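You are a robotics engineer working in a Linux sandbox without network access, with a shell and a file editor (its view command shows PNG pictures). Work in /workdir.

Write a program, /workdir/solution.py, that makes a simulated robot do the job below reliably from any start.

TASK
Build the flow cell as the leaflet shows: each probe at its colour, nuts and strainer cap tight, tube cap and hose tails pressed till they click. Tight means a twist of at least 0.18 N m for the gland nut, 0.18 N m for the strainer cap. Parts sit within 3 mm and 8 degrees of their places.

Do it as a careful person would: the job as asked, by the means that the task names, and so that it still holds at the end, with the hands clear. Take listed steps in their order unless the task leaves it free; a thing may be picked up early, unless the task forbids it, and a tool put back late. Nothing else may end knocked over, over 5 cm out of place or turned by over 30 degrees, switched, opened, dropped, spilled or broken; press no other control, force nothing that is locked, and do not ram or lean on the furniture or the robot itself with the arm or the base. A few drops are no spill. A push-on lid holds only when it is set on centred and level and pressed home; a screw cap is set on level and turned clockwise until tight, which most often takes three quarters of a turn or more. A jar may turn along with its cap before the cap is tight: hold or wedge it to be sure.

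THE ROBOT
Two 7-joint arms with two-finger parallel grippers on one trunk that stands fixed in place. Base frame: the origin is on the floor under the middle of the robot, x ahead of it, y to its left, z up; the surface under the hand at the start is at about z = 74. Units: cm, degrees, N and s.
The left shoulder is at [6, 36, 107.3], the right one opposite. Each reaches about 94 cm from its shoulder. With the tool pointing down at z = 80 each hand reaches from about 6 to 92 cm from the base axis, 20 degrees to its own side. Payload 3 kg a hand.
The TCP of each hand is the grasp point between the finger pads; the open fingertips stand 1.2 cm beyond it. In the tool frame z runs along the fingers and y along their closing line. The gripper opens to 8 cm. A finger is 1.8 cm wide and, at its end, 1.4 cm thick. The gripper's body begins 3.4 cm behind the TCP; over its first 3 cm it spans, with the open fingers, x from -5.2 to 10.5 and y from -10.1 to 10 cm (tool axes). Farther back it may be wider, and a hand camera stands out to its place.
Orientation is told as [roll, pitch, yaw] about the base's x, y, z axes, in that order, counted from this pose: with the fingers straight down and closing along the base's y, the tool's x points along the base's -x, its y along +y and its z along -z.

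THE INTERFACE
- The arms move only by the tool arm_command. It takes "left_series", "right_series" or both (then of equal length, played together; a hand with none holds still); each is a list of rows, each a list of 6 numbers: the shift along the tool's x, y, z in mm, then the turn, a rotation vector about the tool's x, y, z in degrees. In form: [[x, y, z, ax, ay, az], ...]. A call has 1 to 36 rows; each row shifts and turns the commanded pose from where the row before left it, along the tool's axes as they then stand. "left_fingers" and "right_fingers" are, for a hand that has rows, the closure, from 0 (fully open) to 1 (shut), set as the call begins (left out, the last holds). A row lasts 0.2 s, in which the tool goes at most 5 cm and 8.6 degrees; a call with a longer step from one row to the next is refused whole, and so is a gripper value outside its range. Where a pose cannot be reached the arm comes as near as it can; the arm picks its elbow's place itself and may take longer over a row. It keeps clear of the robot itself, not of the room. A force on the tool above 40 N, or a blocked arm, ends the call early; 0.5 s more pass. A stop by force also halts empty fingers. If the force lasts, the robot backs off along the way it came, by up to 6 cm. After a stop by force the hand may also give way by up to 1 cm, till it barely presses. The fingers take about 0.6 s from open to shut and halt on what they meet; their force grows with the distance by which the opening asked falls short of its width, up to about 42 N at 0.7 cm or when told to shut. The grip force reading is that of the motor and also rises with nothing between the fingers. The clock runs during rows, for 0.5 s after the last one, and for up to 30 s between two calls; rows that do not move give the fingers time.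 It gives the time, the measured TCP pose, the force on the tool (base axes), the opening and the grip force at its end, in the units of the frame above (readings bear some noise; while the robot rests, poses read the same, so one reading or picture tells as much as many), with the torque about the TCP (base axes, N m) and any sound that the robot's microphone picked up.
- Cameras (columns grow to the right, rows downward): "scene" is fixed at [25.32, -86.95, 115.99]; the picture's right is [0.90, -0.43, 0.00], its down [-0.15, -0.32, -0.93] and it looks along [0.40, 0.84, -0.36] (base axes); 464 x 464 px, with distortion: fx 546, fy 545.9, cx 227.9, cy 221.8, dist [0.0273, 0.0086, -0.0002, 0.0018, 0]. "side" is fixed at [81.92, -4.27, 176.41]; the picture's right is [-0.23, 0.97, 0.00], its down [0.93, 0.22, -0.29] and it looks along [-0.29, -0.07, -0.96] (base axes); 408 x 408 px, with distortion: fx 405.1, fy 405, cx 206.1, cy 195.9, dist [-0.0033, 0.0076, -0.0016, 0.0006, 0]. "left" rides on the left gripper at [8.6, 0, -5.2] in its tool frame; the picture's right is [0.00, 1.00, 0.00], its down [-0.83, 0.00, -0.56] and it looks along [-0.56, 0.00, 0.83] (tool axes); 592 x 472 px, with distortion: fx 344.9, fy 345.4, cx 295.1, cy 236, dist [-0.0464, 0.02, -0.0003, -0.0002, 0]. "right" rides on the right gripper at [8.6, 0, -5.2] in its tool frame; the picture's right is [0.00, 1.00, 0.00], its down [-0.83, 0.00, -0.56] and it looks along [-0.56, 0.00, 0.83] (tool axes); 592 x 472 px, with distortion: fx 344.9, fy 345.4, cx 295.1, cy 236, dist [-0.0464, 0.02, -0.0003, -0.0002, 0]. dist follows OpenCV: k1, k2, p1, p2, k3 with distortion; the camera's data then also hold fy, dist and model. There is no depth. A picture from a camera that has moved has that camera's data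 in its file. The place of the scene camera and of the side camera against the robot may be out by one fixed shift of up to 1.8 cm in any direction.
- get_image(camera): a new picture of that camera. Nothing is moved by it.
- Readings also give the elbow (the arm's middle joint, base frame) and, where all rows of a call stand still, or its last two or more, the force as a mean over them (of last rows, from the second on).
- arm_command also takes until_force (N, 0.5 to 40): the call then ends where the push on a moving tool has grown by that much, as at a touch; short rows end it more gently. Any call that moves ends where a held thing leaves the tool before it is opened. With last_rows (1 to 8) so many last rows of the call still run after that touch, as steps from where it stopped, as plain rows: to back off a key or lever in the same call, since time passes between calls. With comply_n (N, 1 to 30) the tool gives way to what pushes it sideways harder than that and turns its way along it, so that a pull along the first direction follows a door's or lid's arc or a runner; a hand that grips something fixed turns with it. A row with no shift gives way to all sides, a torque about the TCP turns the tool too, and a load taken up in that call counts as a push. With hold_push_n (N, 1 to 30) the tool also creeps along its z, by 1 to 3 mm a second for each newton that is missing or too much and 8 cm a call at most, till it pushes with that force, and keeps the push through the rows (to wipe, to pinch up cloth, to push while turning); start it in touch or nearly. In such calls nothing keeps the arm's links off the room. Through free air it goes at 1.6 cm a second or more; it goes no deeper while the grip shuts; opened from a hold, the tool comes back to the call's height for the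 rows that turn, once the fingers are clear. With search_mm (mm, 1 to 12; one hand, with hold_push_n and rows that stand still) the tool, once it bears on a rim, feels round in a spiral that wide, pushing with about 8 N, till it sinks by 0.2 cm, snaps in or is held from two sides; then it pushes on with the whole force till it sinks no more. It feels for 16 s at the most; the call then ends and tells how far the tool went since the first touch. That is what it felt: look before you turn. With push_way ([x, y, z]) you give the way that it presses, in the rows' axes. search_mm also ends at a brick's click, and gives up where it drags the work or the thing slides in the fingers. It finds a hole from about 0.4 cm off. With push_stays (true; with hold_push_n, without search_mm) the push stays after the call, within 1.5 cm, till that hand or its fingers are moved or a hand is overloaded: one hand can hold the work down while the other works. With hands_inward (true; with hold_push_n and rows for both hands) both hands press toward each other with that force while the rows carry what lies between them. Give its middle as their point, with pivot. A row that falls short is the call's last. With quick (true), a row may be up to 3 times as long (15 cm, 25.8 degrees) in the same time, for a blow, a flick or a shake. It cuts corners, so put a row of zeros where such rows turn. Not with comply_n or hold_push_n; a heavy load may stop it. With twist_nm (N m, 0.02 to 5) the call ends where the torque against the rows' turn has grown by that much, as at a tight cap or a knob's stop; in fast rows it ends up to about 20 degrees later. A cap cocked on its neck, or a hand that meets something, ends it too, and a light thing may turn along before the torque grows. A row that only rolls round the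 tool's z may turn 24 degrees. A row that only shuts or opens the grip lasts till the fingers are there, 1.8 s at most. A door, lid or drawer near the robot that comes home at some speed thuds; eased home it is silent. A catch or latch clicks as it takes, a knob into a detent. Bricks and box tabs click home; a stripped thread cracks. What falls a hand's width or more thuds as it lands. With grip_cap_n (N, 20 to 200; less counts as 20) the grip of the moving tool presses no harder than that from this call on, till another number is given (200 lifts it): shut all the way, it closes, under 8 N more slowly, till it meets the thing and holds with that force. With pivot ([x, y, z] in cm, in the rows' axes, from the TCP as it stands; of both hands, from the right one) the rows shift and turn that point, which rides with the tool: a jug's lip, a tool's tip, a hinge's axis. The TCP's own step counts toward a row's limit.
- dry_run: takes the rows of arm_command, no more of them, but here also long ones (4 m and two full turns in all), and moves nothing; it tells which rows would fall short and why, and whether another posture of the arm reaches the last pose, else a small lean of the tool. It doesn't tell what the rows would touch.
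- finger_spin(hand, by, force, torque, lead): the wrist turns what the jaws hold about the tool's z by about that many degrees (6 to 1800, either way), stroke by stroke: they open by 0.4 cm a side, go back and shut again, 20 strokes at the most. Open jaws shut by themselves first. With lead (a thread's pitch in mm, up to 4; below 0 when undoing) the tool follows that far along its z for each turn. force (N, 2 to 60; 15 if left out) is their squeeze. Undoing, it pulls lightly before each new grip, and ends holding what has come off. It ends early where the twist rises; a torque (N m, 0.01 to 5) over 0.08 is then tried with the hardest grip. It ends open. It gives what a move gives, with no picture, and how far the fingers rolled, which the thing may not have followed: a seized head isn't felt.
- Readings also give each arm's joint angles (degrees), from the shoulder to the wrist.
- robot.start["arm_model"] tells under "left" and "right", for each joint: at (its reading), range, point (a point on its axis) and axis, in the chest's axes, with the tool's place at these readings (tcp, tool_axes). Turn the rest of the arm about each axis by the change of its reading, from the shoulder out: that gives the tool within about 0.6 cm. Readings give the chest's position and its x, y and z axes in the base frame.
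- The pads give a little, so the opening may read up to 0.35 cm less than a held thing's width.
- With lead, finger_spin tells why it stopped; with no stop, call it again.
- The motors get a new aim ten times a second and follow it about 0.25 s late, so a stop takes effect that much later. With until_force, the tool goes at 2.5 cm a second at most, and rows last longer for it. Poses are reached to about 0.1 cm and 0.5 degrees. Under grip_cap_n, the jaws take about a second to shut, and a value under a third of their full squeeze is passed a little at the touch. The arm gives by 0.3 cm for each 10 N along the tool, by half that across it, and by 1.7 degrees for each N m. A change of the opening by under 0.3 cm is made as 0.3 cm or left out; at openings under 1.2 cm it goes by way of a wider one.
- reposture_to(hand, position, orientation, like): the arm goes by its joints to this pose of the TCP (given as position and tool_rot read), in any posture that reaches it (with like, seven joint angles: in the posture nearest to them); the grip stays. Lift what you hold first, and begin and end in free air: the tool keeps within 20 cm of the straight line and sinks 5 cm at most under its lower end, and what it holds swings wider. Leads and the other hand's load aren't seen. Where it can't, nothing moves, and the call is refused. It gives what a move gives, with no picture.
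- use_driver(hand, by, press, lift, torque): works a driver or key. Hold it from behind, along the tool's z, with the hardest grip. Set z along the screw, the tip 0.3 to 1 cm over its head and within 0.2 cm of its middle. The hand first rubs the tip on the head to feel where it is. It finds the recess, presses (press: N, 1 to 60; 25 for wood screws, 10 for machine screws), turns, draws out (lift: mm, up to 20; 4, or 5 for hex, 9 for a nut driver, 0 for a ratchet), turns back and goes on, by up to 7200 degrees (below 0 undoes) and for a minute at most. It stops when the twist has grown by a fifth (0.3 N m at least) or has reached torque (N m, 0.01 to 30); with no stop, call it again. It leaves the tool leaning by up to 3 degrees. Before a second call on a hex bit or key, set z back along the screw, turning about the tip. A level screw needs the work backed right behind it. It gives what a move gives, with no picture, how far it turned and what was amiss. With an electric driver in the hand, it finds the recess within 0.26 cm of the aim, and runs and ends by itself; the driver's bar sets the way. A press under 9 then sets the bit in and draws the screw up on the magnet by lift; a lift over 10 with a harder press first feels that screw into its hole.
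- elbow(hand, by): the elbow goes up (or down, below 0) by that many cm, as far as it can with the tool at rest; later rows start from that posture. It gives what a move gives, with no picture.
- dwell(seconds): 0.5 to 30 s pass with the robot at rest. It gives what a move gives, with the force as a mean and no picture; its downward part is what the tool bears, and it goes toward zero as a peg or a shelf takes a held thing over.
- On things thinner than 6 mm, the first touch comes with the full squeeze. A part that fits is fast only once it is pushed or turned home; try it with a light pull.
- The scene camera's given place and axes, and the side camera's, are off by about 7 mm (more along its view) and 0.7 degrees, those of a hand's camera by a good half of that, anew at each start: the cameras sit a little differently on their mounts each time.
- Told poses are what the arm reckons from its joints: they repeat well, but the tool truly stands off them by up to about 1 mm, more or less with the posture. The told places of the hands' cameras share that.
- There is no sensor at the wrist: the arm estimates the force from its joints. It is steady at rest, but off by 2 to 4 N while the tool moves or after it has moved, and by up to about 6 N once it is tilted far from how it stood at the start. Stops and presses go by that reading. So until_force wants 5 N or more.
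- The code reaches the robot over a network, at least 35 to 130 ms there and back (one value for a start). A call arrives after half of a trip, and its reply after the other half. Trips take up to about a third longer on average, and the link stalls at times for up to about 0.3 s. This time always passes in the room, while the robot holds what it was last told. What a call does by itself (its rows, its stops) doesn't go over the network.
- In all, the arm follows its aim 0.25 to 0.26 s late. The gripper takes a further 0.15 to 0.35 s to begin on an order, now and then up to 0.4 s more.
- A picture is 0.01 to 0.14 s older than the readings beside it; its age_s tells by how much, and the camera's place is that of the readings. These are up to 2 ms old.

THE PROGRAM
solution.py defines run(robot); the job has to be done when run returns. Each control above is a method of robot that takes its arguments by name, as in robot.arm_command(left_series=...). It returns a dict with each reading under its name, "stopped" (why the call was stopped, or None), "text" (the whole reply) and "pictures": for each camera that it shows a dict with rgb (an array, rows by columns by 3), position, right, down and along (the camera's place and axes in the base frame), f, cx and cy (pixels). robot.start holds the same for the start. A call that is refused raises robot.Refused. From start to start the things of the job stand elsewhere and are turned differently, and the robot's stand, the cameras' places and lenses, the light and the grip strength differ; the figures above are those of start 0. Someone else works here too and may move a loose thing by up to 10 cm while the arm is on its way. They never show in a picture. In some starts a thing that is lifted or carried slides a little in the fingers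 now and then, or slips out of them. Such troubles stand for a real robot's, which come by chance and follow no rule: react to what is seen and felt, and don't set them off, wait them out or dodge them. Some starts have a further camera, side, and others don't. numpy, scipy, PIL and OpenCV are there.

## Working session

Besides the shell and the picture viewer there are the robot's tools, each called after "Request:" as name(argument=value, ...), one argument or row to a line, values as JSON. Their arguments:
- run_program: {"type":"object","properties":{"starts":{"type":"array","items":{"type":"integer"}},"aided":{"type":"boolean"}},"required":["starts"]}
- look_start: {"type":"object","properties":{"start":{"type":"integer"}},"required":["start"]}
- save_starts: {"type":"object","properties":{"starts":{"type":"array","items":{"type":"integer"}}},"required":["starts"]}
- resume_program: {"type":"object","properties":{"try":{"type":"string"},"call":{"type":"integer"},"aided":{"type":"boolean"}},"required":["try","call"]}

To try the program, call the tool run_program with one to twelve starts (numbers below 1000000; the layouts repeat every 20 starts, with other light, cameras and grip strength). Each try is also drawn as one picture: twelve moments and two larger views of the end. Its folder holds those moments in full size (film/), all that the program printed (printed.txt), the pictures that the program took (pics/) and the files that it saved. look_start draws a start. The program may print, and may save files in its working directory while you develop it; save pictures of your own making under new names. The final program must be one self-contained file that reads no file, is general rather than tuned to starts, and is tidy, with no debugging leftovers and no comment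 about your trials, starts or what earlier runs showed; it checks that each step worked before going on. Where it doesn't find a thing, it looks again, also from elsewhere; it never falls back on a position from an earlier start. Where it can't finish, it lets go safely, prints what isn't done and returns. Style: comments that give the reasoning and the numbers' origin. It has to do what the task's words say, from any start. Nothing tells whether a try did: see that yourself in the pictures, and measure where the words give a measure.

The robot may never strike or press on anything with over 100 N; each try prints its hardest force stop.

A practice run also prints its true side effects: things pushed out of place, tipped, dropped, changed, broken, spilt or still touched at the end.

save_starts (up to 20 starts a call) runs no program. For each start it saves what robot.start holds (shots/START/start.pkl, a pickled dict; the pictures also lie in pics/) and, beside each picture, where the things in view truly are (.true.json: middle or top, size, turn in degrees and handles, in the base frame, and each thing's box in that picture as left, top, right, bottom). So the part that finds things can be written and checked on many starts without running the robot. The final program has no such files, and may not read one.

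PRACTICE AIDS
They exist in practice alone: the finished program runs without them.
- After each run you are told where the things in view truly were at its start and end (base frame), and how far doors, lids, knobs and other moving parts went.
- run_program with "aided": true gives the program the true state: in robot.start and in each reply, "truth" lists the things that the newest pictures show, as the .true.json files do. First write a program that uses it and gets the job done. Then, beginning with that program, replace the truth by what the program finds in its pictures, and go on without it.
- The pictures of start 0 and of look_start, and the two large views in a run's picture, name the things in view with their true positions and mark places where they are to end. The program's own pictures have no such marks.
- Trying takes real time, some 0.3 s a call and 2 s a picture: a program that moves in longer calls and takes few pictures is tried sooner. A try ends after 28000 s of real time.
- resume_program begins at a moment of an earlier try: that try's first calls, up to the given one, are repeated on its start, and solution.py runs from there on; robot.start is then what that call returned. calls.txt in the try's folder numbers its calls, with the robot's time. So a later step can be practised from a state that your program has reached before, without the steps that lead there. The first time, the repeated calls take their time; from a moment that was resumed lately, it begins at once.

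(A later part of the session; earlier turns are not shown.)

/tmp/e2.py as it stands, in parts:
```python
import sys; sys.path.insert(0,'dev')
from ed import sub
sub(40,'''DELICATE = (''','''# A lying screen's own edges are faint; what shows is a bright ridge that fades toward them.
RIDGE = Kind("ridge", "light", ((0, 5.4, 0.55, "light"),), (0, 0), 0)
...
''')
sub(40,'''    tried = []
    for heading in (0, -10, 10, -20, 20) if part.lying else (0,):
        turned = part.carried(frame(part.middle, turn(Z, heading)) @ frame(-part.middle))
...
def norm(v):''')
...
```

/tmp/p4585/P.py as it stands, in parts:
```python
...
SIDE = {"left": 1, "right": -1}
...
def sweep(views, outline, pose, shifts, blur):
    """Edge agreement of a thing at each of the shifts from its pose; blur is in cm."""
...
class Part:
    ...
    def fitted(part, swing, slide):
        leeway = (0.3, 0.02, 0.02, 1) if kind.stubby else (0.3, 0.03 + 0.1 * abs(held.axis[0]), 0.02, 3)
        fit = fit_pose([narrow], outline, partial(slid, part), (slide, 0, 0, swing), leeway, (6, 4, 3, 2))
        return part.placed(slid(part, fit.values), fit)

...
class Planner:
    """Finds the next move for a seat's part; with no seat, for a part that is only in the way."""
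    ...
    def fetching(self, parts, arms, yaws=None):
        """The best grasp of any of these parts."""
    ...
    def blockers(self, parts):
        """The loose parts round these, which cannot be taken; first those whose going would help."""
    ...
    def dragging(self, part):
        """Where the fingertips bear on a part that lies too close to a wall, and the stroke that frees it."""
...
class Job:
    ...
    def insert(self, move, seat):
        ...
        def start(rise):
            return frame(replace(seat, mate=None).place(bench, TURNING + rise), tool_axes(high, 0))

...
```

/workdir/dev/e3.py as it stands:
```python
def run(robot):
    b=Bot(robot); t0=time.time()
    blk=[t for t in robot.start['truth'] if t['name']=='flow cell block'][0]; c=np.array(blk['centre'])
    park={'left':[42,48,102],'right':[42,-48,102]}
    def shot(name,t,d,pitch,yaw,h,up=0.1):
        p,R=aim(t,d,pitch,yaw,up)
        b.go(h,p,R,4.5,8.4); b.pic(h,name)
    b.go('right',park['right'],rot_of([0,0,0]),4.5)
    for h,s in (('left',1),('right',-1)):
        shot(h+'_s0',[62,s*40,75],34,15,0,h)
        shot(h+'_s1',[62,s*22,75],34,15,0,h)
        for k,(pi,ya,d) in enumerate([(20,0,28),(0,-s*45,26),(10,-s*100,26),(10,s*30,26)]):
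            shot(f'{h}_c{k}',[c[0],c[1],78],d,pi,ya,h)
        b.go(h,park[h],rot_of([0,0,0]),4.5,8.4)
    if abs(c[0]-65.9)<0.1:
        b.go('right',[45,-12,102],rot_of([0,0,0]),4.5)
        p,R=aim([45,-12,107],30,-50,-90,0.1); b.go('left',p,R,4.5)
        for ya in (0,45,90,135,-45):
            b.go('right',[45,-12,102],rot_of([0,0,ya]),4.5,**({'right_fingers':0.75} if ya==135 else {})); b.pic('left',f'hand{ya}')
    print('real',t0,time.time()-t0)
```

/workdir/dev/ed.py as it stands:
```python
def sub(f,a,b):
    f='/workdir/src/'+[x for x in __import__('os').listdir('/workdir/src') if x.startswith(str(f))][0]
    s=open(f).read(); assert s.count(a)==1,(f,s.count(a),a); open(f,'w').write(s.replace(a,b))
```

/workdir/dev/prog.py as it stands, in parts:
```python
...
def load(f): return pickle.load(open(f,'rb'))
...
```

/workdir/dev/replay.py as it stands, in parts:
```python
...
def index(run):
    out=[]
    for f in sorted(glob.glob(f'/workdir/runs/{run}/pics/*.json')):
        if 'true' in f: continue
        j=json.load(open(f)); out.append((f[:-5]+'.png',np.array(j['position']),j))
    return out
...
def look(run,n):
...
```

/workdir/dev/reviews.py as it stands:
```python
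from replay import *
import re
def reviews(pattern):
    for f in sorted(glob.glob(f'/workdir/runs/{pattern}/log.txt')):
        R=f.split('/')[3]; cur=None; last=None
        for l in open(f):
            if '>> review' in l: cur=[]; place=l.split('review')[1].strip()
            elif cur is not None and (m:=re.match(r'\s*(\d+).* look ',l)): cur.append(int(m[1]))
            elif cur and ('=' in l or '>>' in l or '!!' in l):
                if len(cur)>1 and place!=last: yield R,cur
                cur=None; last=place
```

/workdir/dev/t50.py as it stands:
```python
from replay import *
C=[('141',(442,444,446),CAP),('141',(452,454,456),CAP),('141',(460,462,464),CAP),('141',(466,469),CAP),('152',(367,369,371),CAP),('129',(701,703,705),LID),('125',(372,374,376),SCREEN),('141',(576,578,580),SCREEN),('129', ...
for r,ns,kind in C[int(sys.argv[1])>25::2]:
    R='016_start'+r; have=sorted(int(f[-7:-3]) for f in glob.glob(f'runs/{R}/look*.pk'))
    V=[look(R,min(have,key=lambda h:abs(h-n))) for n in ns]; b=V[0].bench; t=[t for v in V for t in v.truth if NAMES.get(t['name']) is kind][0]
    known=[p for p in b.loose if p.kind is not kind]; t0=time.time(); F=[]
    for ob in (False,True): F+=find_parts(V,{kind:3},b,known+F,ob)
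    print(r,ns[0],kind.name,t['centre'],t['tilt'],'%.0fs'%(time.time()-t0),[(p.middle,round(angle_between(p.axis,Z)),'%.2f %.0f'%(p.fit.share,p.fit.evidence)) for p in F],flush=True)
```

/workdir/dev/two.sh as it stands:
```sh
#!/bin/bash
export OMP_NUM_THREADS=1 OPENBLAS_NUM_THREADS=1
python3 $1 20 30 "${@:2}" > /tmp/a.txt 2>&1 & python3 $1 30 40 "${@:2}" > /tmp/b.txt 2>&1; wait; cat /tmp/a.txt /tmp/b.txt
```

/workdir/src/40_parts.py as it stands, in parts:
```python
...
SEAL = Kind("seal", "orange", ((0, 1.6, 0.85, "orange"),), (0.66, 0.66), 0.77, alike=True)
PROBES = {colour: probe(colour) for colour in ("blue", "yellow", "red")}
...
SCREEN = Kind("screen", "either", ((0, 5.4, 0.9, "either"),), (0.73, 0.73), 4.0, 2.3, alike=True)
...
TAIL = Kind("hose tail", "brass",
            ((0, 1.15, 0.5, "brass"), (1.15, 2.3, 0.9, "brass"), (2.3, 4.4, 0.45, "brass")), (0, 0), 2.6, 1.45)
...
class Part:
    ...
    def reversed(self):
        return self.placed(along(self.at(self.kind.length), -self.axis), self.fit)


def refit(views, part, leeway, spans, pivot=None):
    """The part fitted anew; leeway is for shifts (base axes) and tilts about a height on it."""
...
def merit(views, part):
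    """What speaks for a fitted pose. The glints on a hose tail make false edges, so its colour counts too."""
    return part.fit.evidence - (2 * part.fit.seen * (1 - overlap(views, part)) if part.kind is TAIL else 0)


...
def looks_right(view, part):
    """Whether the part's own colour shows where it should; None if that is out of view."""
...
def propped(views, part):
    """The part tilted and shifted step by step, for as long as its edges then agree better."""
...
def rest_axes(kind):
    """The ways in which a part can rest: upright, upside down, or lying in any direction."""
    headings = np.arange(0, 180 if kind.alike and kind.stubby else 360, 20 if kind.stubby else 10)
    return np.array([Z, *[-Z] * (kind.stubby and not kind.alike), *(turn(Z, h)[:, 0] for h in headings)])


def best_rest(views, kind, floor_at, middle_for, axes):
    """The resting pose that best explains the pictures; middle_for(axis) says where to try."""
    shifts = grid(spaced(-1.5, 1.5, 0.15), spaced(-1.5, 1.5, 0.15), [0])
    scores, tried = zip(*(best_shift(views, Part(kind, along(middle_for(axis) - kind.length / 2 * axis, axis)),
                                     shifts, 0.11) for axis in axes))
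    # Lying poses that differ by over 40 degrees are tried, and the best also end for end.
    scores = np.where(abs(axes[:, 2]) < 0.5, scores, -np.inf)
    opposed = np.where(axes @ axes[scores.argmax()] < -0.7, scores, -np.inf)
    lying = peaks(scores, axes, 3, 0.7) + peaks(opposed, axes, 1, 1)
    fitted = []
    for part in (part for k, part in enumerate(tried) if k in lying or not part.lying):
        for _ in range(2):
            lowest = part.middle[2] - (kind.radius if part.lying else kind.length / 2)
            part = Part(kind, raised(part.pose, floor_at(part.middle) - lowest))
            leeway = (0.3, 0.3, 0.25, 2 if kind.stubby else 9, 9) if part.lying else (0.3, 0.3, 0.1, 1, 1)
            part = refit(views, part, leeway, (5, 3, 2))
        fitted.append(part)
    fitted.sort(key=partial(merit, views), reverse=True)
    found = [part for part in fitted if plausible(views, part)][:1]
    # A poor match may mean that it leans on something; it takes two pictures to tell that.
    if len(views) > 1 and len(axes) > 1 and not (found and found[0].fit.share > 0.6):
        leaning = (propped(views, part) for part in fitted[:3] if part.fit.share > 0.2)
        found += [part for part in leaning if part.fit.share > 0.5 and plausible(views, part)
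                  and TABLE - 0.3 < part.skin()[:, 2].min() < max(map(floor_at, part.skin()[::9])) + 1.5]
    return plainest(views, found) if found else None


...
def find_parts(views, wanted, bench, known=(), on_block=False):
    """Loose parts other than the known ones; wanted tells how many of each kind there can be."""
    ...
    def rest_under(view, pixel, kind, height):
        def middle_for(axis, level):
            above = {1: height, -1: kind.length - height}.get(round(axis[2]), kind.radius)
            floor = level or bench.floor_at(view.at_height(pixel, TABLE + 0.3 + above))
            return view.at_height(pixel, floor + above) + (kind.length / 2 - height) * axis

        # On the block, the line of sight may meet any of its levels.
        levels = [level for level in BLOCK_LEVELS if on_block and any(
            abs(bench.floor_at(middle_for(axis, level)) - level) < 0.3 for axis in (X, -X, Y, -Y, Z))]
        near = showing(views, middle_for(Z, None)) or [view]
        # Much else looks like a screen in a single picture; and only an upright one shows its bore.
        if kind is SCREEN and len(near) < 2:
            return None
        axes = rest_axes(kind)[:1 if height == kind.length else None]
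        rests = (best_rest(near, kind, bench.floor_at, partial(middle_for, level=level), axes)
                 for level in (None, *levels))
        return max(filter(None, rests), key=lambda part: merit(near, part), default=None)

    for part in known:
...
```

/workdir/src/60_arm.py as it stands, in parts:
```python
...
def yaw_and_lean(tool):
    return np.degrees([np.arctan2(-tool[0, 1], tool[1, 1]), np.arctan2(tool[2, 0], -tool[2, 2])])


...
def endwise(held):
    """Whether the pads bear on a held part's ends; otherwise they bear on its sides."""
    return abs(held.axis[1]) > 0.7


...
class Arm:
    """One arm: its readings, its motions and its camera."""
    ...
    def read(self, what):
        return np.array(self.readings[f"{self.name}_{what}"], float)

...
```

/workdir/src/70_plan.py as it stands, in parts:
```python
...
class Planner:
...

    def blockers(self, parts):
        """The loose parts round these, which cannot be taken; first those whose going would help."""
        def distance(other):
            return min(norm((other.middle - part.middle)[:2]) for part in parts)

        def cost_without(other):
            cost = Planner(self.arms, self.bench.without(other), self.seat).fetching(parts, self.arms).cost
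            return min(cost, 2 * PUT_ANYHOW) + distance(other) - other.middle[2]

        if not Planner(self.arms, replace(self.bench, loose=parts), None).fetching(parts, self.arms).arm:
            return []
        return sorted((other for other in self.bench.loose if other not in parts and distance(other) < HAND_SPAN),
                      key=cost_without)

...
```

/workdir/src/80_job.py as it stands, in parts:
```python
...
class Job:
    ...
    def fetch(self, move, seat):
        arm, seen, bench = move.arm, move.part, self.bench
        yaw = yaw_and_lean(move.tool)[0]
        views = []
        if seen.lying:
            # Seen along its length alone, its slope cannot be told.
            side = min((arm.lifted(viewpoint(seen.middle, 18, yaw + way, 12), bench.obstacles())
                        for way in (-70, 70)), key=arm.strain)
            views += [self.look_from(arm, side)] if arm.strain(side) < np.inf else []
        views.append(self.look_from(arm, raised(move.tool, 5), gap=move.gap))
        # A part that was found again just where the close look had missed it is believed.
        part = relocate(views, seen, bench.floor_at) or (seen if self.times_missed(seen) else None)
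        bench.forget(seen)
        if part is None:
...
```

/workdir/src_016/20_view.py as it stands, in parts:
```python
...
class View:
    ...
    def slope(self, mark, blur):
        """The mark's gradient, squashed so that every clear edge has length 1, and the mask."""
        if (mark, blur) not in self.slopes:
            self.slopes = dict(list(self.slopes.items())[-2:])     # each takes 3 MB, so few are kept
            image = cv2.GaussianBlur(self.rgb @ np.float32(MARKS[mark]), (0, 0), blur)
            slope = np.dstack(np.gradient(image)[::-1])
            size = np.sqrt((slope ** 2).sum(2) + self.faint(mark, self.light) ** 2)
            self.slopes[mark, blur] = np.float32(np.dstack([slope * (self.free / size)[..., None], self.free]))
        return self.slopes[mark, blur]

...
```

```bash
cd /workdir && python3 - <<'EOF'
s=open('/tmp/e2.py').read()
i=s.index("sub(40,'''    tried = []\n    for heading")
rest=s[i:].replace("sub(40,","sub(45,")
open('/tmp/e3.py','w').write("import sys; sys.path.insert(0,'dev')\nfrom ed import sub\n"+rest+'''
sub(40,"""    scores = sum(sweep(views, kind.outline, part.pose, shifts, blur)
                 for kind in [part.kind] + [RIDGE] * int(part.kind is SCREEN and part.lying))
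""","""    scores = sweep(views, part.outline, part.pose, shifts, blur)
    if part.kind is SCREEN and part.lying:
        scores += sweep(views, RIDGE.outline, part.pose, shifts, blur)
""")
''')
EOF
python3 /tmp/e3.py && cat src/*.py | awk 'length>120'; time timeout 560 dev/two.sh dev/t50.py | sed 's/array//g'
```

```text
141 442 strainer cap [61.9, -13.8, 76.1] 151 2s [(([ 61.85, -13.76,  76.14]), 151, '0.81 165')]
141 460 strainer cap [61.9, -13.8, 76.1] 151 2s [(([ 61.79, -13.73,  76.36]), 29, '0.92 104')]
152 367 strainer cap [59.8, -7.7, 76.1] 149 1s [(([59.77, -7.57, 76.2 ]), 149, '0.78 157')]
125 372 screen [48.2, -13.0, 79.2] 56 83s [(([ 48.28, -13.18,  79.24]), 56, '0.69 43')]
129 333 screen [64.9, -17.7, 75.4] 90 44s [(([ 65.06, -17.75,  75.36]), 88, '0.48 10')]
124 459 screen [61.2, -8.5, 76.3] 91 122s [(([61.09, -8.57, 76.37]), 90, '0.60 21'), (([62.5 ,  9.59, 74.75]), 96, '0.57 8'), (([68.35, 10.23, 74.84]), 87, '0.60 13'), (([ 61.86, -16.37,  76.09]), 82, '0.43 4')]
141 452 strainer cap [61.9, -13.8, 76.1] 151 2s [(([ 61.88, -13.73,  76.16]), 152, '0.82 171')]
141 466 strainer cap [61.9, -13.8, 76.1] 151 1s [(([ 61.83, -13.76,  76.26]), 29, '0.87 85')]
129 701 tube cap [65.2, 15.1, 79.4] 10 44s [(([ 73.88, -12.76,  74.76]), 0, '0.55 3'), (([73.4 , 47.68, 75.44]), 90, '0.55 3'), (([88.58, -8.07, 75.29]), 91, '0.44 2'), (([65.35, 15.  , 79.33]), 1, '0.69 51'), (([69.02, 14.09, 75.7 ]), 66, '0.53 27'), (([60.9 ,  9.77, 79.81]), 87, '0.46 13')]
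141 576 screen [66.1, -12.4, 76.3] 127 81s [(([68.15, -8.06, 76.09]), 81, '0.45 5')]
141 386 screen [71.3, -16.0, 75.8] 99 75s [(([ 71.33, -15.99,  75.64]), 87, '0.47 8')]
140 254 blue probe [69.9, -13.7, 79.4] 94 52s [(([ 69.85, -13.68,  79.55]), 93, '0.81 181')]
real	4m16.093s
user	8m13.656s
sys	0m0.470s
```

```bash
cd /workdir && python3 - <<'EOF'
import sys; sys.path.insert(0,'dev')
from ed import sub
sub(40,'''    return refit(views, part, (0.3, 0.3, 0.3, 9, 9), (5, 3, 2))
''','''    return max((refit(views, way, (0.3, 0.3, 0.3, 9, 9), (5, 3, 2)) for way in both_ends(part)),
               key=partial(merit, views))
''')
sub(40,'''both_ends(part)''','''(part, part.reversed())''')
EOF
cat > /tmp/prof.py <<'EOF'
import sys; sys.path.insert(0,'/workdir/dev')
from replay import *
import cProfile,pstats
V=[look('016_start124',n) for n in (459,461,463)]; b=V[0].bench; known=[p for p in b.loose if p.kind is not SCREEN]
pr=cProfile.Profile(); pr.enable(); F=find_parts(V,{SCREEN:1},b,known,True); pr.disable()
pstats.Stats(pr).sort_stats('cumtime').print_stats(28)
EOF
OMP_NUM_THREADS=1 python3 /tmp/prof.py | tail -34 | cut -c1-150
```

```text
   Ordered by: cumulative time
   List reduced from 279 to 28 due to restriction <28>

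   ncalls  tottime  percall  cumtime  percall filename:lineno(function)
        1    0.014    0.014  144.865  144.865 /tmp/p4650/P.py:877(find_parts)
       75    0.002    0.000  144.394    1.925 /tmp/p4650/P.py:886(rest_under)
317147/6123    0.184    0.000  144.180    0.024 {built-in method builtins.max}
      211    0.004    0.000  144.172    0.683 /tmp/p4650/P.py:900(<genexpr>)
      142    0.024    0.000  144.169    1.015 /tmp/p4650/P.py:808(best_rest)
     5739    0.123    0.000  115.582    0.020 /tmp/p4650/P.py:781(best_shift)
    11208   15.896    0.001  115.177    0.010 /tmp/p4650/P.py:313(sweep)
      230    0.002    0.000   84.315    0.367 /tmp/p4650/P.py:829(<genexpr>)
      170    0.010    0.000   84.313    0.496 /tmp/p4650/P.py:789(propped)
     4038    0.023    0.000   76.028    0.019 /tmp/p4650/P.py:794(<genexpr>)
     2516    0.037    0.000   40.638    0.016 /tmp/p4650/P.py:811(<genexpr>)
    38013    0.540    0.000   35.208    0.001 /tmp/p4650/P.py:307(traced)
    34558    7.940    0.000   34.859    0.001 /tmp/p4650/P.py:216(slope)
    38013    3.032    0.000   32.595    0.001 /tmp/p4650/P.py:591(outline)
     1002    0.010    0.000   25.288    0.025 /tmp/p4650/P.py:700(refit)
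     1002    0.012    0.000   25.011    0.025 /tmp/p4650/P.py:389(fit_pose)
     1002    1.464    0.001   24.999    0.025 /tmp/p4650/P.py:347(fit_edges)
    50689   23.722    0.000   23.722    0.000 /tmp/p4650/P.py:164(lens)
    23335    0.483    0.000   21.791    0.001 /tmp/p4650/P.py:683(outline)
   496076   15.844    0.000   15.844    0.000 {method 'reduce' of 'numpy.ufunc' objects}
   171245    0.170    0.000   15.105    0.000 {method 'sum' of 'numpy.ndarray' objects}
    13758    2.206    0.000   11.940    0.001 /tmp/p4650/P.py:212(faint)
    11220    1.555    0.000   11.923    0.001 /tmp/p4650/P.py:226(nearest_edges)
   102325    1.802    0.000   11.254    0.000 /tmp/p4650/P.py:272(ring)
```

```bash
cd /workdir && python3 - <<'EOF'
import sys; sys.path.insert(0,'dev')
from ed import sub
sub(20,'''dict(list(self.slopes.items())[-2:])''','''dict(list(self.slopes.items())[-3:])''')
sub(40,'''        leaning = (propped(views, part) for part in fitted[:3] if part.fit.share > 0.2)
''','''        leaning = (propped(views, part) for part in fitted[:3]
                   if part.fit.share > 0.2 and any(looks_right(view, part) for view in views))
''')
sub(80,'''        if seen.lying:
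            # Seen along its length alone, its slope cannot be told.''','''        if seen.lying or seen.fit and seen.fit.share < 0.5:
            # From one side alone, its slope cannot be told.''')
EOF
time timeout 560 dev/two.sh dev/t50.py | sed 's/array//g'
```

```text
141 442 strainer cap [61.9, -13.8, 76.1] 151 2s [(([ 61.85, -13.76,  76.14]), 151, '0.81 165')]
141 460 strainer cap [61.9, -13.8, 76.1] 151 2s [(([ 61.8 , -13.81,  76.33]), 152, '0.83 122')]
152 367 strainer cap [59.8, -7.7, 76.1] 149 2s [(([59.77, -7.57, 76.2 ]), 149, '0.78 157')]
125 372 screen [48.2, -13.0, 79.2] 56 52s [(([ 48.28, -13.18,  79.24]), 56, '0.69 43')]
129 333 screen [64.9, -17.7, 75.4] 90 26s [(([ 65.06, -17.75,  75.36]), 88, '0.48 10')]
124 459 screen [61.2, -8.5, 76.3] 91 61s [(([61.09, -8.57, 76.37]), 90, '0.60 21'), (([62.5 ,  9.59, 74.75]), 96, '0.57 8'), (([68.35, 10.23, 74.84]), 87, '0.60 13'), (([ 61.86, -16.37,  76.09]), 82, '0.43 4')]
141 452 strainer cap [61.9, -13.8, 76.1] 151 2s [(([ 61.88, -13.73,  76.15]), 152, '0.82 170')]
141 466 strainer cap [61.9, -13.8, 76.1] 151 1s [(([ 61.83, -13.76,  76.26]), 29, '0.87 85')]
129 701 tube cap [65.2, 15.1, 79.4] 10 35s [(([ 73.88, -12.76,  74.76]), 0, '0.55 3'), (([73.4 , 47.68, 75.44]), 90, '0.55 3'), (([88.58, -8.07, 75.29]), 91, '0.44 2'), (([65.35, 15.  , 79.33]), 1, '0.69 51'), (([69.02, 14.09, 75.7 ]), 66, '0.53 27'), (([54.64,  2.22, 80.37]), 85, '0.52 18')]
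141 576 screen [66.1, -12.4, 76.3] 127 49s [(([68.15, -8.06, 76.09]), 81, '0.45 5')]
141 386 screen [71.3, -16.0, 75.8] 99 39s [(([ 71.33, -15.99,  75.64]), 87, '0.47 8')]
140 254 blue probe [69.9, -13.7, 79.4] 94 35s [(([ 69.85, -13.68,  79.55]), 93, '0.81 181')]
real	2m41.201s
user	5m2.047s
sys	0m0.256s
```

```bash
cd /workdir && cat dev/t9.py; cat dev/t31.py; cat dev/mock.py | head -120
```

```text
from prog import *
cal=load('dev/cal.pkl'); out={}
for s in range(int(sys.argv[1]),int(sys.argv[2])):
  B=bench_of(s); T=[t for t in start(s)['truth'] if t['name'] in NAMES]; line=f'{s}'; F=[]
  for h in SIDE:
    vs=[view(f'data/{s}/{h}_s{i}.pkl',cal[s,h][0]) for i in range(3)]; t0=time.time()
    F+=find_parts(vs,WANT[h],B); line+=f' {time.time()-t0:.0f}s'
  used=set(); worst=0
  for t in T:
    c=[p for p in F if p.kind is NAMES[t['name']] and norm(p.middle-t['centre'])<1]
    if not c: line+=f' MISS {t["name"]} {t["centre"]}'; continue
    p=c[0]; used.add(p); worst=max(worst,norm(p.middle-t['centre'])); tilt=angle_between(p.axis,Z)
    if abs(tilt-t['tilt'])>8 or norm(p.middle-t['centre'])>.35: line+=f' OFF {t["name"]} {tilt:.0f}/{t["tilt"]} {p.middle-t["centre"]}'
  for p in F:
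    if p not in used: line+=f' +{p.kind.name} {state(p)} {p.middle.round(1)} {p.fit.share:.2f}'
  print(line,f'worst {worst:.2f} n={len(F)} minshare {min((round(p.fit.share,2),p.kind.name) for p in F)}',flush=True); out[s]=[(p.kind.name,p.pose) for p in F]
pickle.dump(out,open(f'dev/parts{sys.argv[1]}.pkl','wb'))
# re-run relocate on all logged fetch looks
from replay import *
import re
for R in sys.argv[1:]:
    lines=open(f'/workdir/runs/{R}/log.txt').read().split('\n'); looks=[]; infetch=False
    for l in lines:
        if '>> fetch' in l: looks=[]; infetch=True; continue
        if '>>' in l: infetch=False
        if infetch and ' look ' in l: looks.append(int(l.split()[0]))
        if infetch and '= relocate' in l:
            infetch=False
            vs=[look(R,n) for n in looks]; v=vs[-1]
            p=moved(v.tool,(0,0,6)); seen=min(v.bench.loose,key=lambda q:norm((q.middle-p)[:2]))
            t0=time.time(); h=relocate(vs,seen,v.bench.floor_at); dt=time.time()-t0
            m=re.search(r'<(.*?) \[(.*?)\] ax\[(.*?)\]( sh\S+)?>',l)
            old=m and Part(KN[m[1]],along(np.array(m[2].split(),float),np.array(m[3].split(),float)))
            d=lambda x: 'None' if x is None else f"{x.kind.name} {x.middle} {x.axis}"+(f' sh{x.fit.share:.2f} ov{overlap(vs,x):.2f}' if x.fit else '')
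            a=0 if not(h and old) else angle_between(h.axis,old.axis); a=min(a,180-a) if seen.kind.alike else a
            if (h is None)!=(old is None) or h and (norm(h.middle-old.middle)>.08 or a>3): print(R[-2:],looks,'seen',d(seen),'| old',d(old),m and m[4],'| new',d(h),f'{dt:.1f}s',flush=True)
"""kinematic mock with patched vision: python3 dev/mock.py 20 30 [fault rate] [seed] [v]"""
from prog import *
import io,contextlib,traceback
PP={**load('dev/parts20.pkl'),**load('dev/parts30.pkl')}; K={k.name:k for k in KINDS}
RATE=float(sys.argv[3]) if len(sys.argv)>3 else 0; SEED=int(sys.argv[4]) if len(sys.argv)>4 else 0; VERB=len(sys.argv)>5
class FV:
    def __init__(s,pic,mount,gap,offset=0.): s.tool=shifted(pic['tool'],offset); s.set_mount(mount); s.hand=pic['hand']
    def set_mount(s,m): s.pose=s.tool@m; s.eye=s.pose[:3,3]
    def without(s,p): list(p); return s
    def sees(s,pts):
        c=moved(inverse(s.pose),pts); return (c[:,2]>1)&(abs(c[:,0])<.84*c[:,2])&(abs(c[:,1])<.67*c[:,2])
class World:
    class Refused(Exception): pass
    def __init__(w,s):
        w.rng=np.random.default_rng(s+1000*SEED); w.B=bench_of(s); w.B.loose=[Part(K[n],p) for n,p in PP[s]]; w.seats=leaflet_steps(['blue','yellow','red'])
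        st=start(s); w.T={h:Arm(None,h,st).pose for h in SIDE}; w.gap={h:8. for h in SIDE}; w.held={h:None for h in SIDE}; w.t=0; w.force={h:np.zeros(3) for h in SIDE}
        w.turned=Counter(); w.clicked=set(); w.log=[]; w.pics=0; w.joints={h:HOME_JOINTS for h in SIDE}; w.start=w.reply(None); w.sink=0
    def reply(w,stopped,**k):
        o=dict(stopped=stopped,text=str(stopped),time_s=w.t,**k)
        for h in SIDE:
            o[h+'_position']=w.T[h][:3,3]+w.rng.normal(0,.01,3); o[h+'_tool_rot']=Rotation.from_matrix(w.T[h][:3,:3]@FINGERS_DOWN).as_euler('xyz',degrees=True)
            o[h+'_finger_gap']=w.gap[h]; o[h+'_ft_torque']=[0,0,0]; o[h+'_finger_force']=0; o[h+'_ft_force']=w.force[h]+w.rng.normal(0,.5,3); o[h+'_joint angles']=w.joints[h]
        return o
    def get_image(w,camera): w.pics+=1; return dict(pictures={camera:dict(tool=w.T[camera].copy(),hand=camera)})
    def seat_under(w,p):
        if p.kind.alike and p.axis[2]<0: p=p.reversed()
        for q in w.seats:
            if q.kind is p.kind and q not in w.B.fitted and norm((q.place(w.B,80)-p.at(0))[:2])<.3 and p.axis[2]>.98 and (not q.mate or q.mate in w.B.fitted): return q,p
        return None,p
    def land(w,p,spread):
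        q,p=w.seat_under(p)
        if q and (p.at(0)[2]<q.entry or q in w.clicked):
            w.B.fitted[q]=Part(p.kind,frame(q.place(w.B,q.home if p.kind is FLOAT or q in w.clicked else 79.33 if p.kind is NUT else q.let_go))); return
        k=p.kind; tip=np.degrees(np.arctan2(k.drums[0][2],k.length/2))
        for i in range(200):
            m=p.middle+w.rng.normal(0,spread+i*.05,3); ax=p.axis if spread<.5 else unit(w.rng.normal(0,1,3))
            ax=Z if angle_between(ax,Z)<tip else -Z if k.stubby and angle_between(ax,-Z)<tip else unit(ax*(1,1,0))
            if k.alike and ax[2]<0: ax=Z
            m[2]=w.B.floor_at(m)+(k.length/2 if ax[2] else k.radius); n=Part(k,along(m-k.length/2*ax,ax))
            if m[0]>44 and room(n.skin()+.03*Z,(1,1),w.B.obstacles())>0.005: break
        w.B.loose.append(n)
    def fingers(w,h,g):
        if g>w.gap[h]+.1 and w.held[h]:
            p=w.held[h]; w.held[h]=None
            if isinstance(p,Part) and not any(w.held.values()): w.land(p.carried(w.T[h]),.03)
        if w.held[h]: return
        if g<w.gap[h]:
            o=[x for x in SIDE if x!=h][0]
            for tag,p in [(p,p) for p in w.B.loose]+list(w.B.fitted.items())[::-1]+([(None,w.held[o].carried(w.T[o]))] if isinstance(w.held[o],Part) else []):
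                q=p.carried(inverse(w.T[h])); hh=np.clip((.5*Z-q.at(0))@q.axis,0,q.kind.length)
                if endwise(q): hh=q.kind.length/2
                if abs(q.at(hh)[1])>w.gap[h]/2 or norm(q.at(hh)[::2])>2: continue
                ax=Y*np.sign(q.axis[1]) if endwise(q) else unit(q.axis*(1,0,1)); q=q.placed(along(q.at(hh)*(1,0,1)-hh*ax,ax))
                if contact(q)[1]>0 and contact(q)[0]>g:
                    w.gap[h]=contact(q)[0]-.05
                    if isinstance(tag,Seat): w.held[h]=tag
                    else:
                        w.held[h]=q
                        if tag: w.B.loose.remove(tag)
                    return
        w.gap[h]=g
    def arm_command(w,**k):
        h='left' if 'left_series' in k else 'right'; rows=k[h+'_series']; heard={}; assert 1<=len(rows)<=36; stop=None
        for r in rows:
            if norm(r[:3])>50 or norm(r[3:])>(24 if norm(r[3:5])<1e-9 else 8.6): raise w.Refused('long row')
        if h+'_fingers' in k: w.fingers(h,8*(1-k[h+'_fingers']))
        if 'search_mm' in k: w.T[h]=raised(w.T[h],-.3); w.t+=4; w.free=True; return w.reply('sank')
        rim=w.rng.random()<.3+RATE
        for r in rows:
            w.t+=.2; old=w.T[h]; new=old@frame(np.array(r[:3])/10,turn(r[3:])); p=w.held[h]
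            if isinstance(p,Seat):
                w.turned[p]+=r[5]; w.B.fitted[p]=Part(p.kind,frame(p.place(w.B,p.home+.43*max(0,1-w.turned[p]/1000))))
                if w.turned[p]>1000: w.T[h]=new; stop='torque'; break
            floor=None; q=None
            if isinstance(p,Part):
                q,n=w.seat_under(p.carried(new)); o=p.carried(old); low=n.skin()[:,2].min()
                floor=(q.home if q in w.clicked or q.kind is FLOAT else 79.33 if q.kind is NUT else q.let_go) if q else w.B.floor_at(n.middle)
                if q and rim and 'until_force' in k and o.skin()[:,2].min()>q.entry-.05 and q.kind not in PROBES.values(): floor=q.entry
            elif w.gap[h]<.3:
                low=moved(new,finger_points(0.))[:,2].min()
                for s,f in w.B.fitted.items():
                    if s.finish=='click' and norm((f.middle-new[:3,3])[:2])<1.5: q,floor=s,f.at(f.kind.length)[2]
            w.force[h]=np.zeros(3)
            if floor is not None and low<floor-1e-3:
                new=raised(new,floor-low)
                if 'until_force' in k: w.T[h]=new; stop='force'; w.sink=0; break
                w.sink+=floor-low; w.force[h]=Z*33*w.sink
                if q and q.finish=='click' and w.sink>.65 and w.rng.random()>3*RATE and q not in w.clicked:
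                    w.clicked.add(q); heard=dict(heard='snap'); w.force[h]*=0
                    if q in w.B.fitted: w.B.fitted[q]=q.expected(w.B)
            w.T[h]=new
            if new[2,3]<92 or new[0,3]>66:
                c=room(moved(new,np.vstack([HAND_BODY,finger_points(round(w.gap[h]+.1,1))])),(1,1),w.B.obstacles())
                if c==0 and not p and w.gap[h]>.3:
                    w.log.append(f'HIT {h}{new[:3,3].round(0)}' if 'until_force' not in k else 'touch'); w.T[h]=old; stop='blocked'; break
            if Arm(None,h,w.start).posture(new)[1]>72: w.log.append(f'REACH{new[:3,3].round(0)}')
            if isinstance(p,Part) and norm(r[:3])>15 and sum(map(bool,w.held.values()))==1 and w.rng.random()<RATE/12:
                if w.rng.random()<.5: w.held[h]=None; w.gap[h]=0; w.land(p.carried(new),3); w.log.append('slip:'+p.kind.name); stop='left the tool'; break
                n=p.carried(frame(-new[2,:3]*w.rng.uniform(.1,.5)*(1,0,1)))
                if contact(n)[1]>.2 and contact(n)[0]==contact(p)[0]: w.held[h]=n; w.log.append('slide')
            if not p and w.rng.random()<RATE/10 and r[2]>3:
                for n in w.B.loose:
                    if norm(n.middle-new[:3,3])<9: w.B.loose.remove(n); w.land(n,4 if n.lying else .49); w.log.append('moved:'+n.kind.name); break
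        w.t+=.6; return w.reply(stop,**heard)
def patch(w):
    F=lambda v=None:Fit(np.array(v if v is not None else []),90,100); xyy=lambda T:[*T[:2,3],bearing(T[:3,0])]
    seen=lambda vs,p:any(v.sees(p.middle[None])[0] for v in vs)
    noisy=lambda p:Part(p.kind,shifted(p.pose,w.rng.normal(0,.02,3)),F())
    P.View=FV; P.find_leaflet=lambda v:F(xyy(w.B.leaflet)); P.find_block=lambda v:F(xyy(w.B.block)); P.find_tray=lambda v,s:F(xyy(w.B.trays[s]))
    P.spot_block=lambda c:np.array(xyy(w.B.block)); P.calibrate=lambda v,b:(TOLD_MOUNT,F([*xyy(w.B.block),0])); P.label_colours=lambda v,b:['blue','yellow','red']
    def find_parts(vs,want,b,known,on):
        want=Counter(want); o=[]
        for p in w.B.loose:
            if want[p.kind]>0 and seen(vs,p) and all(norm(p.middle-q.middle)>.7 for q in known) and w.rng.random()>RATE/2: o.append(noisy(p)); want[p.kind]-=1
        return o
    P.find_parts=find_parts
    P.relocate=lambda vs,p,f:next((noisy(q) for q in w.B.loose if q.kind is p.kind and seen(vs,q) and norm(q.middle-p.middle)<1.5 and w.rng.random()>RATE/3),None)
    def held(v,h):
        q=w.held[v.hand]; q=q if q.axis@h.axis>0 else q.reversed(); return Part(q.kind,shifted(q.pose,w.rng.normal(0,.02,3)*(1,0,1)),F())
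    P.refit_held=held; P.refit=lambda vs,p,*a:p.placed(p.pose,F())
```

```bash
cd /workdir && cp dev/parts20.pkl /tmp/parts20.pkl; cp dev/parts30.pkl /tmp/parts30.pkl; time timeout 570 dev/two.sh dev/t9.py | cut -c1-220
```

```text
20 14s 4s MISS strainer screen [56.8, -46.7, 77.2] +hose tail L [ 59.3 -36.8  75.6] 0.80 worst 0.24 n=15 minshare (np.float64(0.55), 'blue probe')
21 13s 7s +hose tail L [ 54.6 -25.6  75.6] 0.72 worst 0.19 n=16 minshare (np.float64(0.6), 'sight tube')
22 14s 4s +hose tail L [ 52.8 -42.9  75.4] 0.74 worst 0.20 n=16 minshare (np.float64(0.62), 'blue probe')
23 15s 3s +hose tail L [ 65.8 -36.2  75.4] 0.75 worst 0.17 n=16 minshare (np.float64(0.58), 'blue probe')
24 12s 4s +hose tail L [ 56.1 -40.4  75.3] 0.71 worst 0.20 n=16 minshare (np.float64(0.6), 'blue probe')
25 12s 5s +hose tail L [ 53.4 -35.6  75.2] 0.61 worst 0.17 n=16 minshare (np.float64(0.61), 'hose tail')
26 12s 5s +hose tail L [ 51.8 -31.3  74.9] 0.72 worst 0.24 n=16 minshare (np.float64(0.63), 'yellow probe')
27 14s 13s +hose tail U [ 56.7 -23.2  76.8] 0.81 worst 0.29 n=16 minshare (np.float64(0.56), 'sight tube')
28 14s 11s +hose tail L [ 55.7 -33.1  75.5] 0.76 worst 0.14 n=16 minshare (np.float64(0.53), 'sight tube')
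29 10s 7s +hose tail L [ 55.5 -24.2  75.5] 0.76 worst 0.23 n=16 minshare (np.float64(0.63), 'red probe')
30 11s 4s +hose tail L [ 55.4 -18.1  75.5] 0.82 worst 0.21 n=16 minshare (np.float64(0.62), 'red probe')
31 14s 13s +hose tail L [ 54.2 -38.8  75.4] 0.79 worst 0.21 n=16 minshare (np.float64(0.56), 'sight tube')
32 14s 17s +hose tail L [ 55.5 -38.4  75.4] 0.75 worst 0.31 n=16 minshare (np.float64(0.58), 'sight tube')
33 12s 4s +hose tail L [ 57.6 -14.6  75.6] 0.85 worst 0.33 n=16 minshare (np.float64(0.58), 'red probe')
34 14s 41s +hose tail L [ 51.3 -37.7  75.5] 0.71 worst 0.24 n=16 minshare (np.float64(0.57), 'blue probe')
35 11s 6s +hose tail L [ 52.8 -31.5  74.9] 0.73 worst 0.25 n=16 minshare (np.float64(0.6), 'blue probe')
36 15s 5s +hose tail L [ 53.3 -29.3  75.3] 0.67 worst 0.16 n=16 minshare (np.float64(0.61), 'red probe')
37 14s 25s +hose tail L [ 50.4 -41.1  75.1] 0.72 worst 0.13 n=16 minshare (np.float64(0.56), 'sight tube')
38 15s 4s +hose tail L [ 57.6 -38.1  75.6] 0.82 worst 0.21 n=16 minshare (np.float64(0.59), 'blue probe')
39 12s 5s +hose tail L [ 54.4 -31.5  75.5] 0.70 worst 0.16 n=16 minshare (np.float64(0.6), 'sight tube')
real	4m16.675s
user	7m26.648s
sys	0m0.441s
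```

```bash
cd /workdir && cp /tmp/parts20.pkl /tmp/parts30.pkl dev/ && python3 - <<'EOF'
import sys; sys.path.insert(0,'dev')
from ed import sub
sub(40,'''        # Much else looks like a screen in a single picture; and only an upright one shows its bore.
        if kind is SCREEN and len(near) < 2:
            return None
        axes = rest_axes(kind)[:1 if height == kind.length else None]
        rests = (best_rest(near, kind, bench.floor_at, partial(middle_for, level=level), axes)
                 for level in (None, *levels))
        return max(filter(None, rests), key=lambda part: merit(near, part), default=None)
''','''        # Only an upright screen shows its bore, and in a single picture much else looks like one that lies.
        sole = kind is SCREEN and len(near) < 2
        axes = rest_axes(kind)[:1 if sole or height == kind.length else None]
        rests = (best_rest(near, kind, bench.floor_at, partial(middle_for, level=level), axes)
                 for level in (None, *levels))
        return max((part for part in rests if part and part.fit.share > 0.55 * sole),
                   key=partial(merit, near), default=None)
''')
EOF
sed -i "s/^pickle.dump/#pickle.dump/" dev/t9.py; python3 dev/t9.py 20 21; sed -n 120,200p dev/mock.py
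```

```text
20 14s 4s +hose tail L [ 59.3 -36.8  75.6] 0.80 worst 0.24 n=16 minshare (np.float64(0.55), 'blue probe')
    P.refit_held=held; P.refit=lambda vs,p,*a:p.placed(p.pose,F())
    def block(vs,b,near):
        assert vs[0].sees(moved(b,[near]))[0],'port out of view'; return w.B.block,F()
    P.refit_block=block
    P.find_in_port=lambda vs,p,d:next((noisy(q) for q in w.B.fitted.values() if q.kind is p.kind and seen(vs,q) and norm((q.middle-p.middle)[:2])<1 and w.rng.random()>RATE),None)
for s in range(int(sys.argv[1]),int(sys.argv[2])):
    w=World(s); patch(w); t0=time.time(); buf=io.StringIO()
    try:
        with contextlib.redirect_stdout(buf): P.run(w)
    except Exception: print(traceback.format_exc()[-900:])
    out=buf.getvalue().strip().split('\n'); ok=len(w.B.fitted)==16 and len(w.clicked)==3 and sum(t>1000 for t in w.turned.values())==4
    print(s-20,'OK' if ok else f'BAD {[str(q) for q in w.seats if q not in w.B.fitted]} {len(w.clicked)} {[round(t) for t in w.turned.values()]}',f'sim {w.t:.0f}s cpu {time.time()-t0:.0f}s pics {w.pics} msgs {len(out)-1}',dict(Counter(w.log)),out[-1][:100],flush=True)
    if VERB or not ok or (RATE==0 and len(out)>1): print('   '+'\n   '.join(f'{n}x {l}' for l,n in Counter(out[:-1]).items()))
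```

```bash
cd /workdir
time timeout 570 dev/two.sh dev/mock.py 0 | cut -c1-200
```

```text
0 OK sim 721s cpu 24s pics 107 msgs 0 {} The flow cell is built.
1 OK sim 710s cpu 22s pics 110 msgs 0 {} The flow cell is built.
2 OK sim 679s cpu 12s pics 107 msgs 0 {} The flow cell is built.
3 OK sim 692s cpu 13s pics 107 msgs 0 {} The flow cell is built.
4 OK sim 749s cpu 24s pics 115 msgs 0 {} The flow cell is built.
5 OK sim 686s cpu 14s pics 107 msgs 0 {} The flow cell is built.
6 OK sim 639s cpu 12s pics 103 msgs 0 {} The flow cell is built.
7 OK sim 657s cpu 15s pics 104 msgs 0 {} The flow cell is built.
8 OK sim 665s cpu 11s pics 107 msgs 0 {} The flow cell is built.
9 OK sim 679s cpu 11s pics 107 msgs 0 {} The flow cell is built.
10 OK sim 651s cpu 17s pics 105 msgs 0 {} The flow cell is built.
11 OK sim 696s cpu 17s pics 110 msgs 0 {} The flow cell is built.
12 OK sim 714s cpu 26s pics 110 msgs 0 {} The flow cell is built.
13 OK sim 691s cpu 13s pics 110 msgs 0 {} The flow cell is built.
14 OK sim 684s cpu 13s pics 106 msgs 0 {} The flow cell is built.
15 OK sim 681s cpu 38s pics 106 msgs 0 {} The flow cell is built.
16 OK sim 709s cpu 36s pics 110 msgs 0 {} The flow cell is built.
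17 OK sim 685s cpu 16s pics 109 msgs 0 {} The flow cell is built.
18 OK sim 710s cpu 11s pics 107 msgs 0 {} The flow cell is built.
19 OK sim 729s cpu 19s pics 109 msgs 0 {} The flow cell is built.
real	3m26.282s
user	5m55.324s
sys	0m7.241s
```

```bash
cd /workdir && cat > dev/t51.py <<'EOF'
from replay import *
st=load('data/20/start.pk')
for R,n,kind in (('141',731,TAIL),('140',160,SEAL),('124',185,PROBES['red'])):
    v=look('016_start'+R,n); b=v.bench; arms=[Arm(None,h,dict(st)) for h in SIDE]
    part=min((p for p in b.loose if p.kind is kind),key=lambda p:norm(p.middle-{'141':(76.2,-4.1,75),'140':(52,-13.7,76),'124':(82.8,-13.6,75)}[R]))
    seat=[s for s in v.seats if s.kind is kind][-1]; pl=Planner(arms,b,seat); t0=time.time()
    m=pl.fetching([part],arms); print(R,part.middle,'fetch',m.cost,m.arm and (m.arm.name,yaw_and_lean(m.tool),endwise(m.held)),'%.1fs'%(time.time()-t0))
    t0=time.time(); print('  blockers',[p.kind.name for p in pl.blockers([part])] if not m.arm else '-','%.1fs'%(time.time()-t0))
    t0=time.time(); m=pl.dragging(part); print('  drag',m.cost,m.arm and (m.arm.name,m.tool[:3,3],yaw_and_lean(m.tool),m.part.middle-part.middle),'%.1fs'%(time.time()-t0))
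    if m.arm:
        b2=replace(b,loose=[q for q in b.loose if q is not part]+[m.part]); m=Planner(arms,b2,seat).fetching([m.part],arms); print('  then',m.cost,m.arm and yaw_and_lean(m.tool))
EOF
python3 dev/t51.py
```

```text
141 [76.08 -4.07 75.11] fetch inf None 1.2s
  blockers [] 1.2s
  drag inf None 1.6s
140 [ 51.95 -13.75  76.3 ] fetch inf None 0.5s
  blockers [] 0.5s
  drag 3.9878462553892833 ('left', array([ 51.76, -13.45,  78.48]), array([-90.,  12.]), array([1.5, 2.6, 0. ])) 0.2s
  then 1.1692168352679797 [-60.   0.]
124 [ 82.68 -13.47  75.05] fetch inf None 0.5s
  blockers [] 0.5s
  drag 6.101700754664482 ('right', array([ 83.14, -13.35,  77.56]), array([-180.,   36.]), array([-2.9 , -0.78,  0.  ])) 0.2s
  then inf None
```

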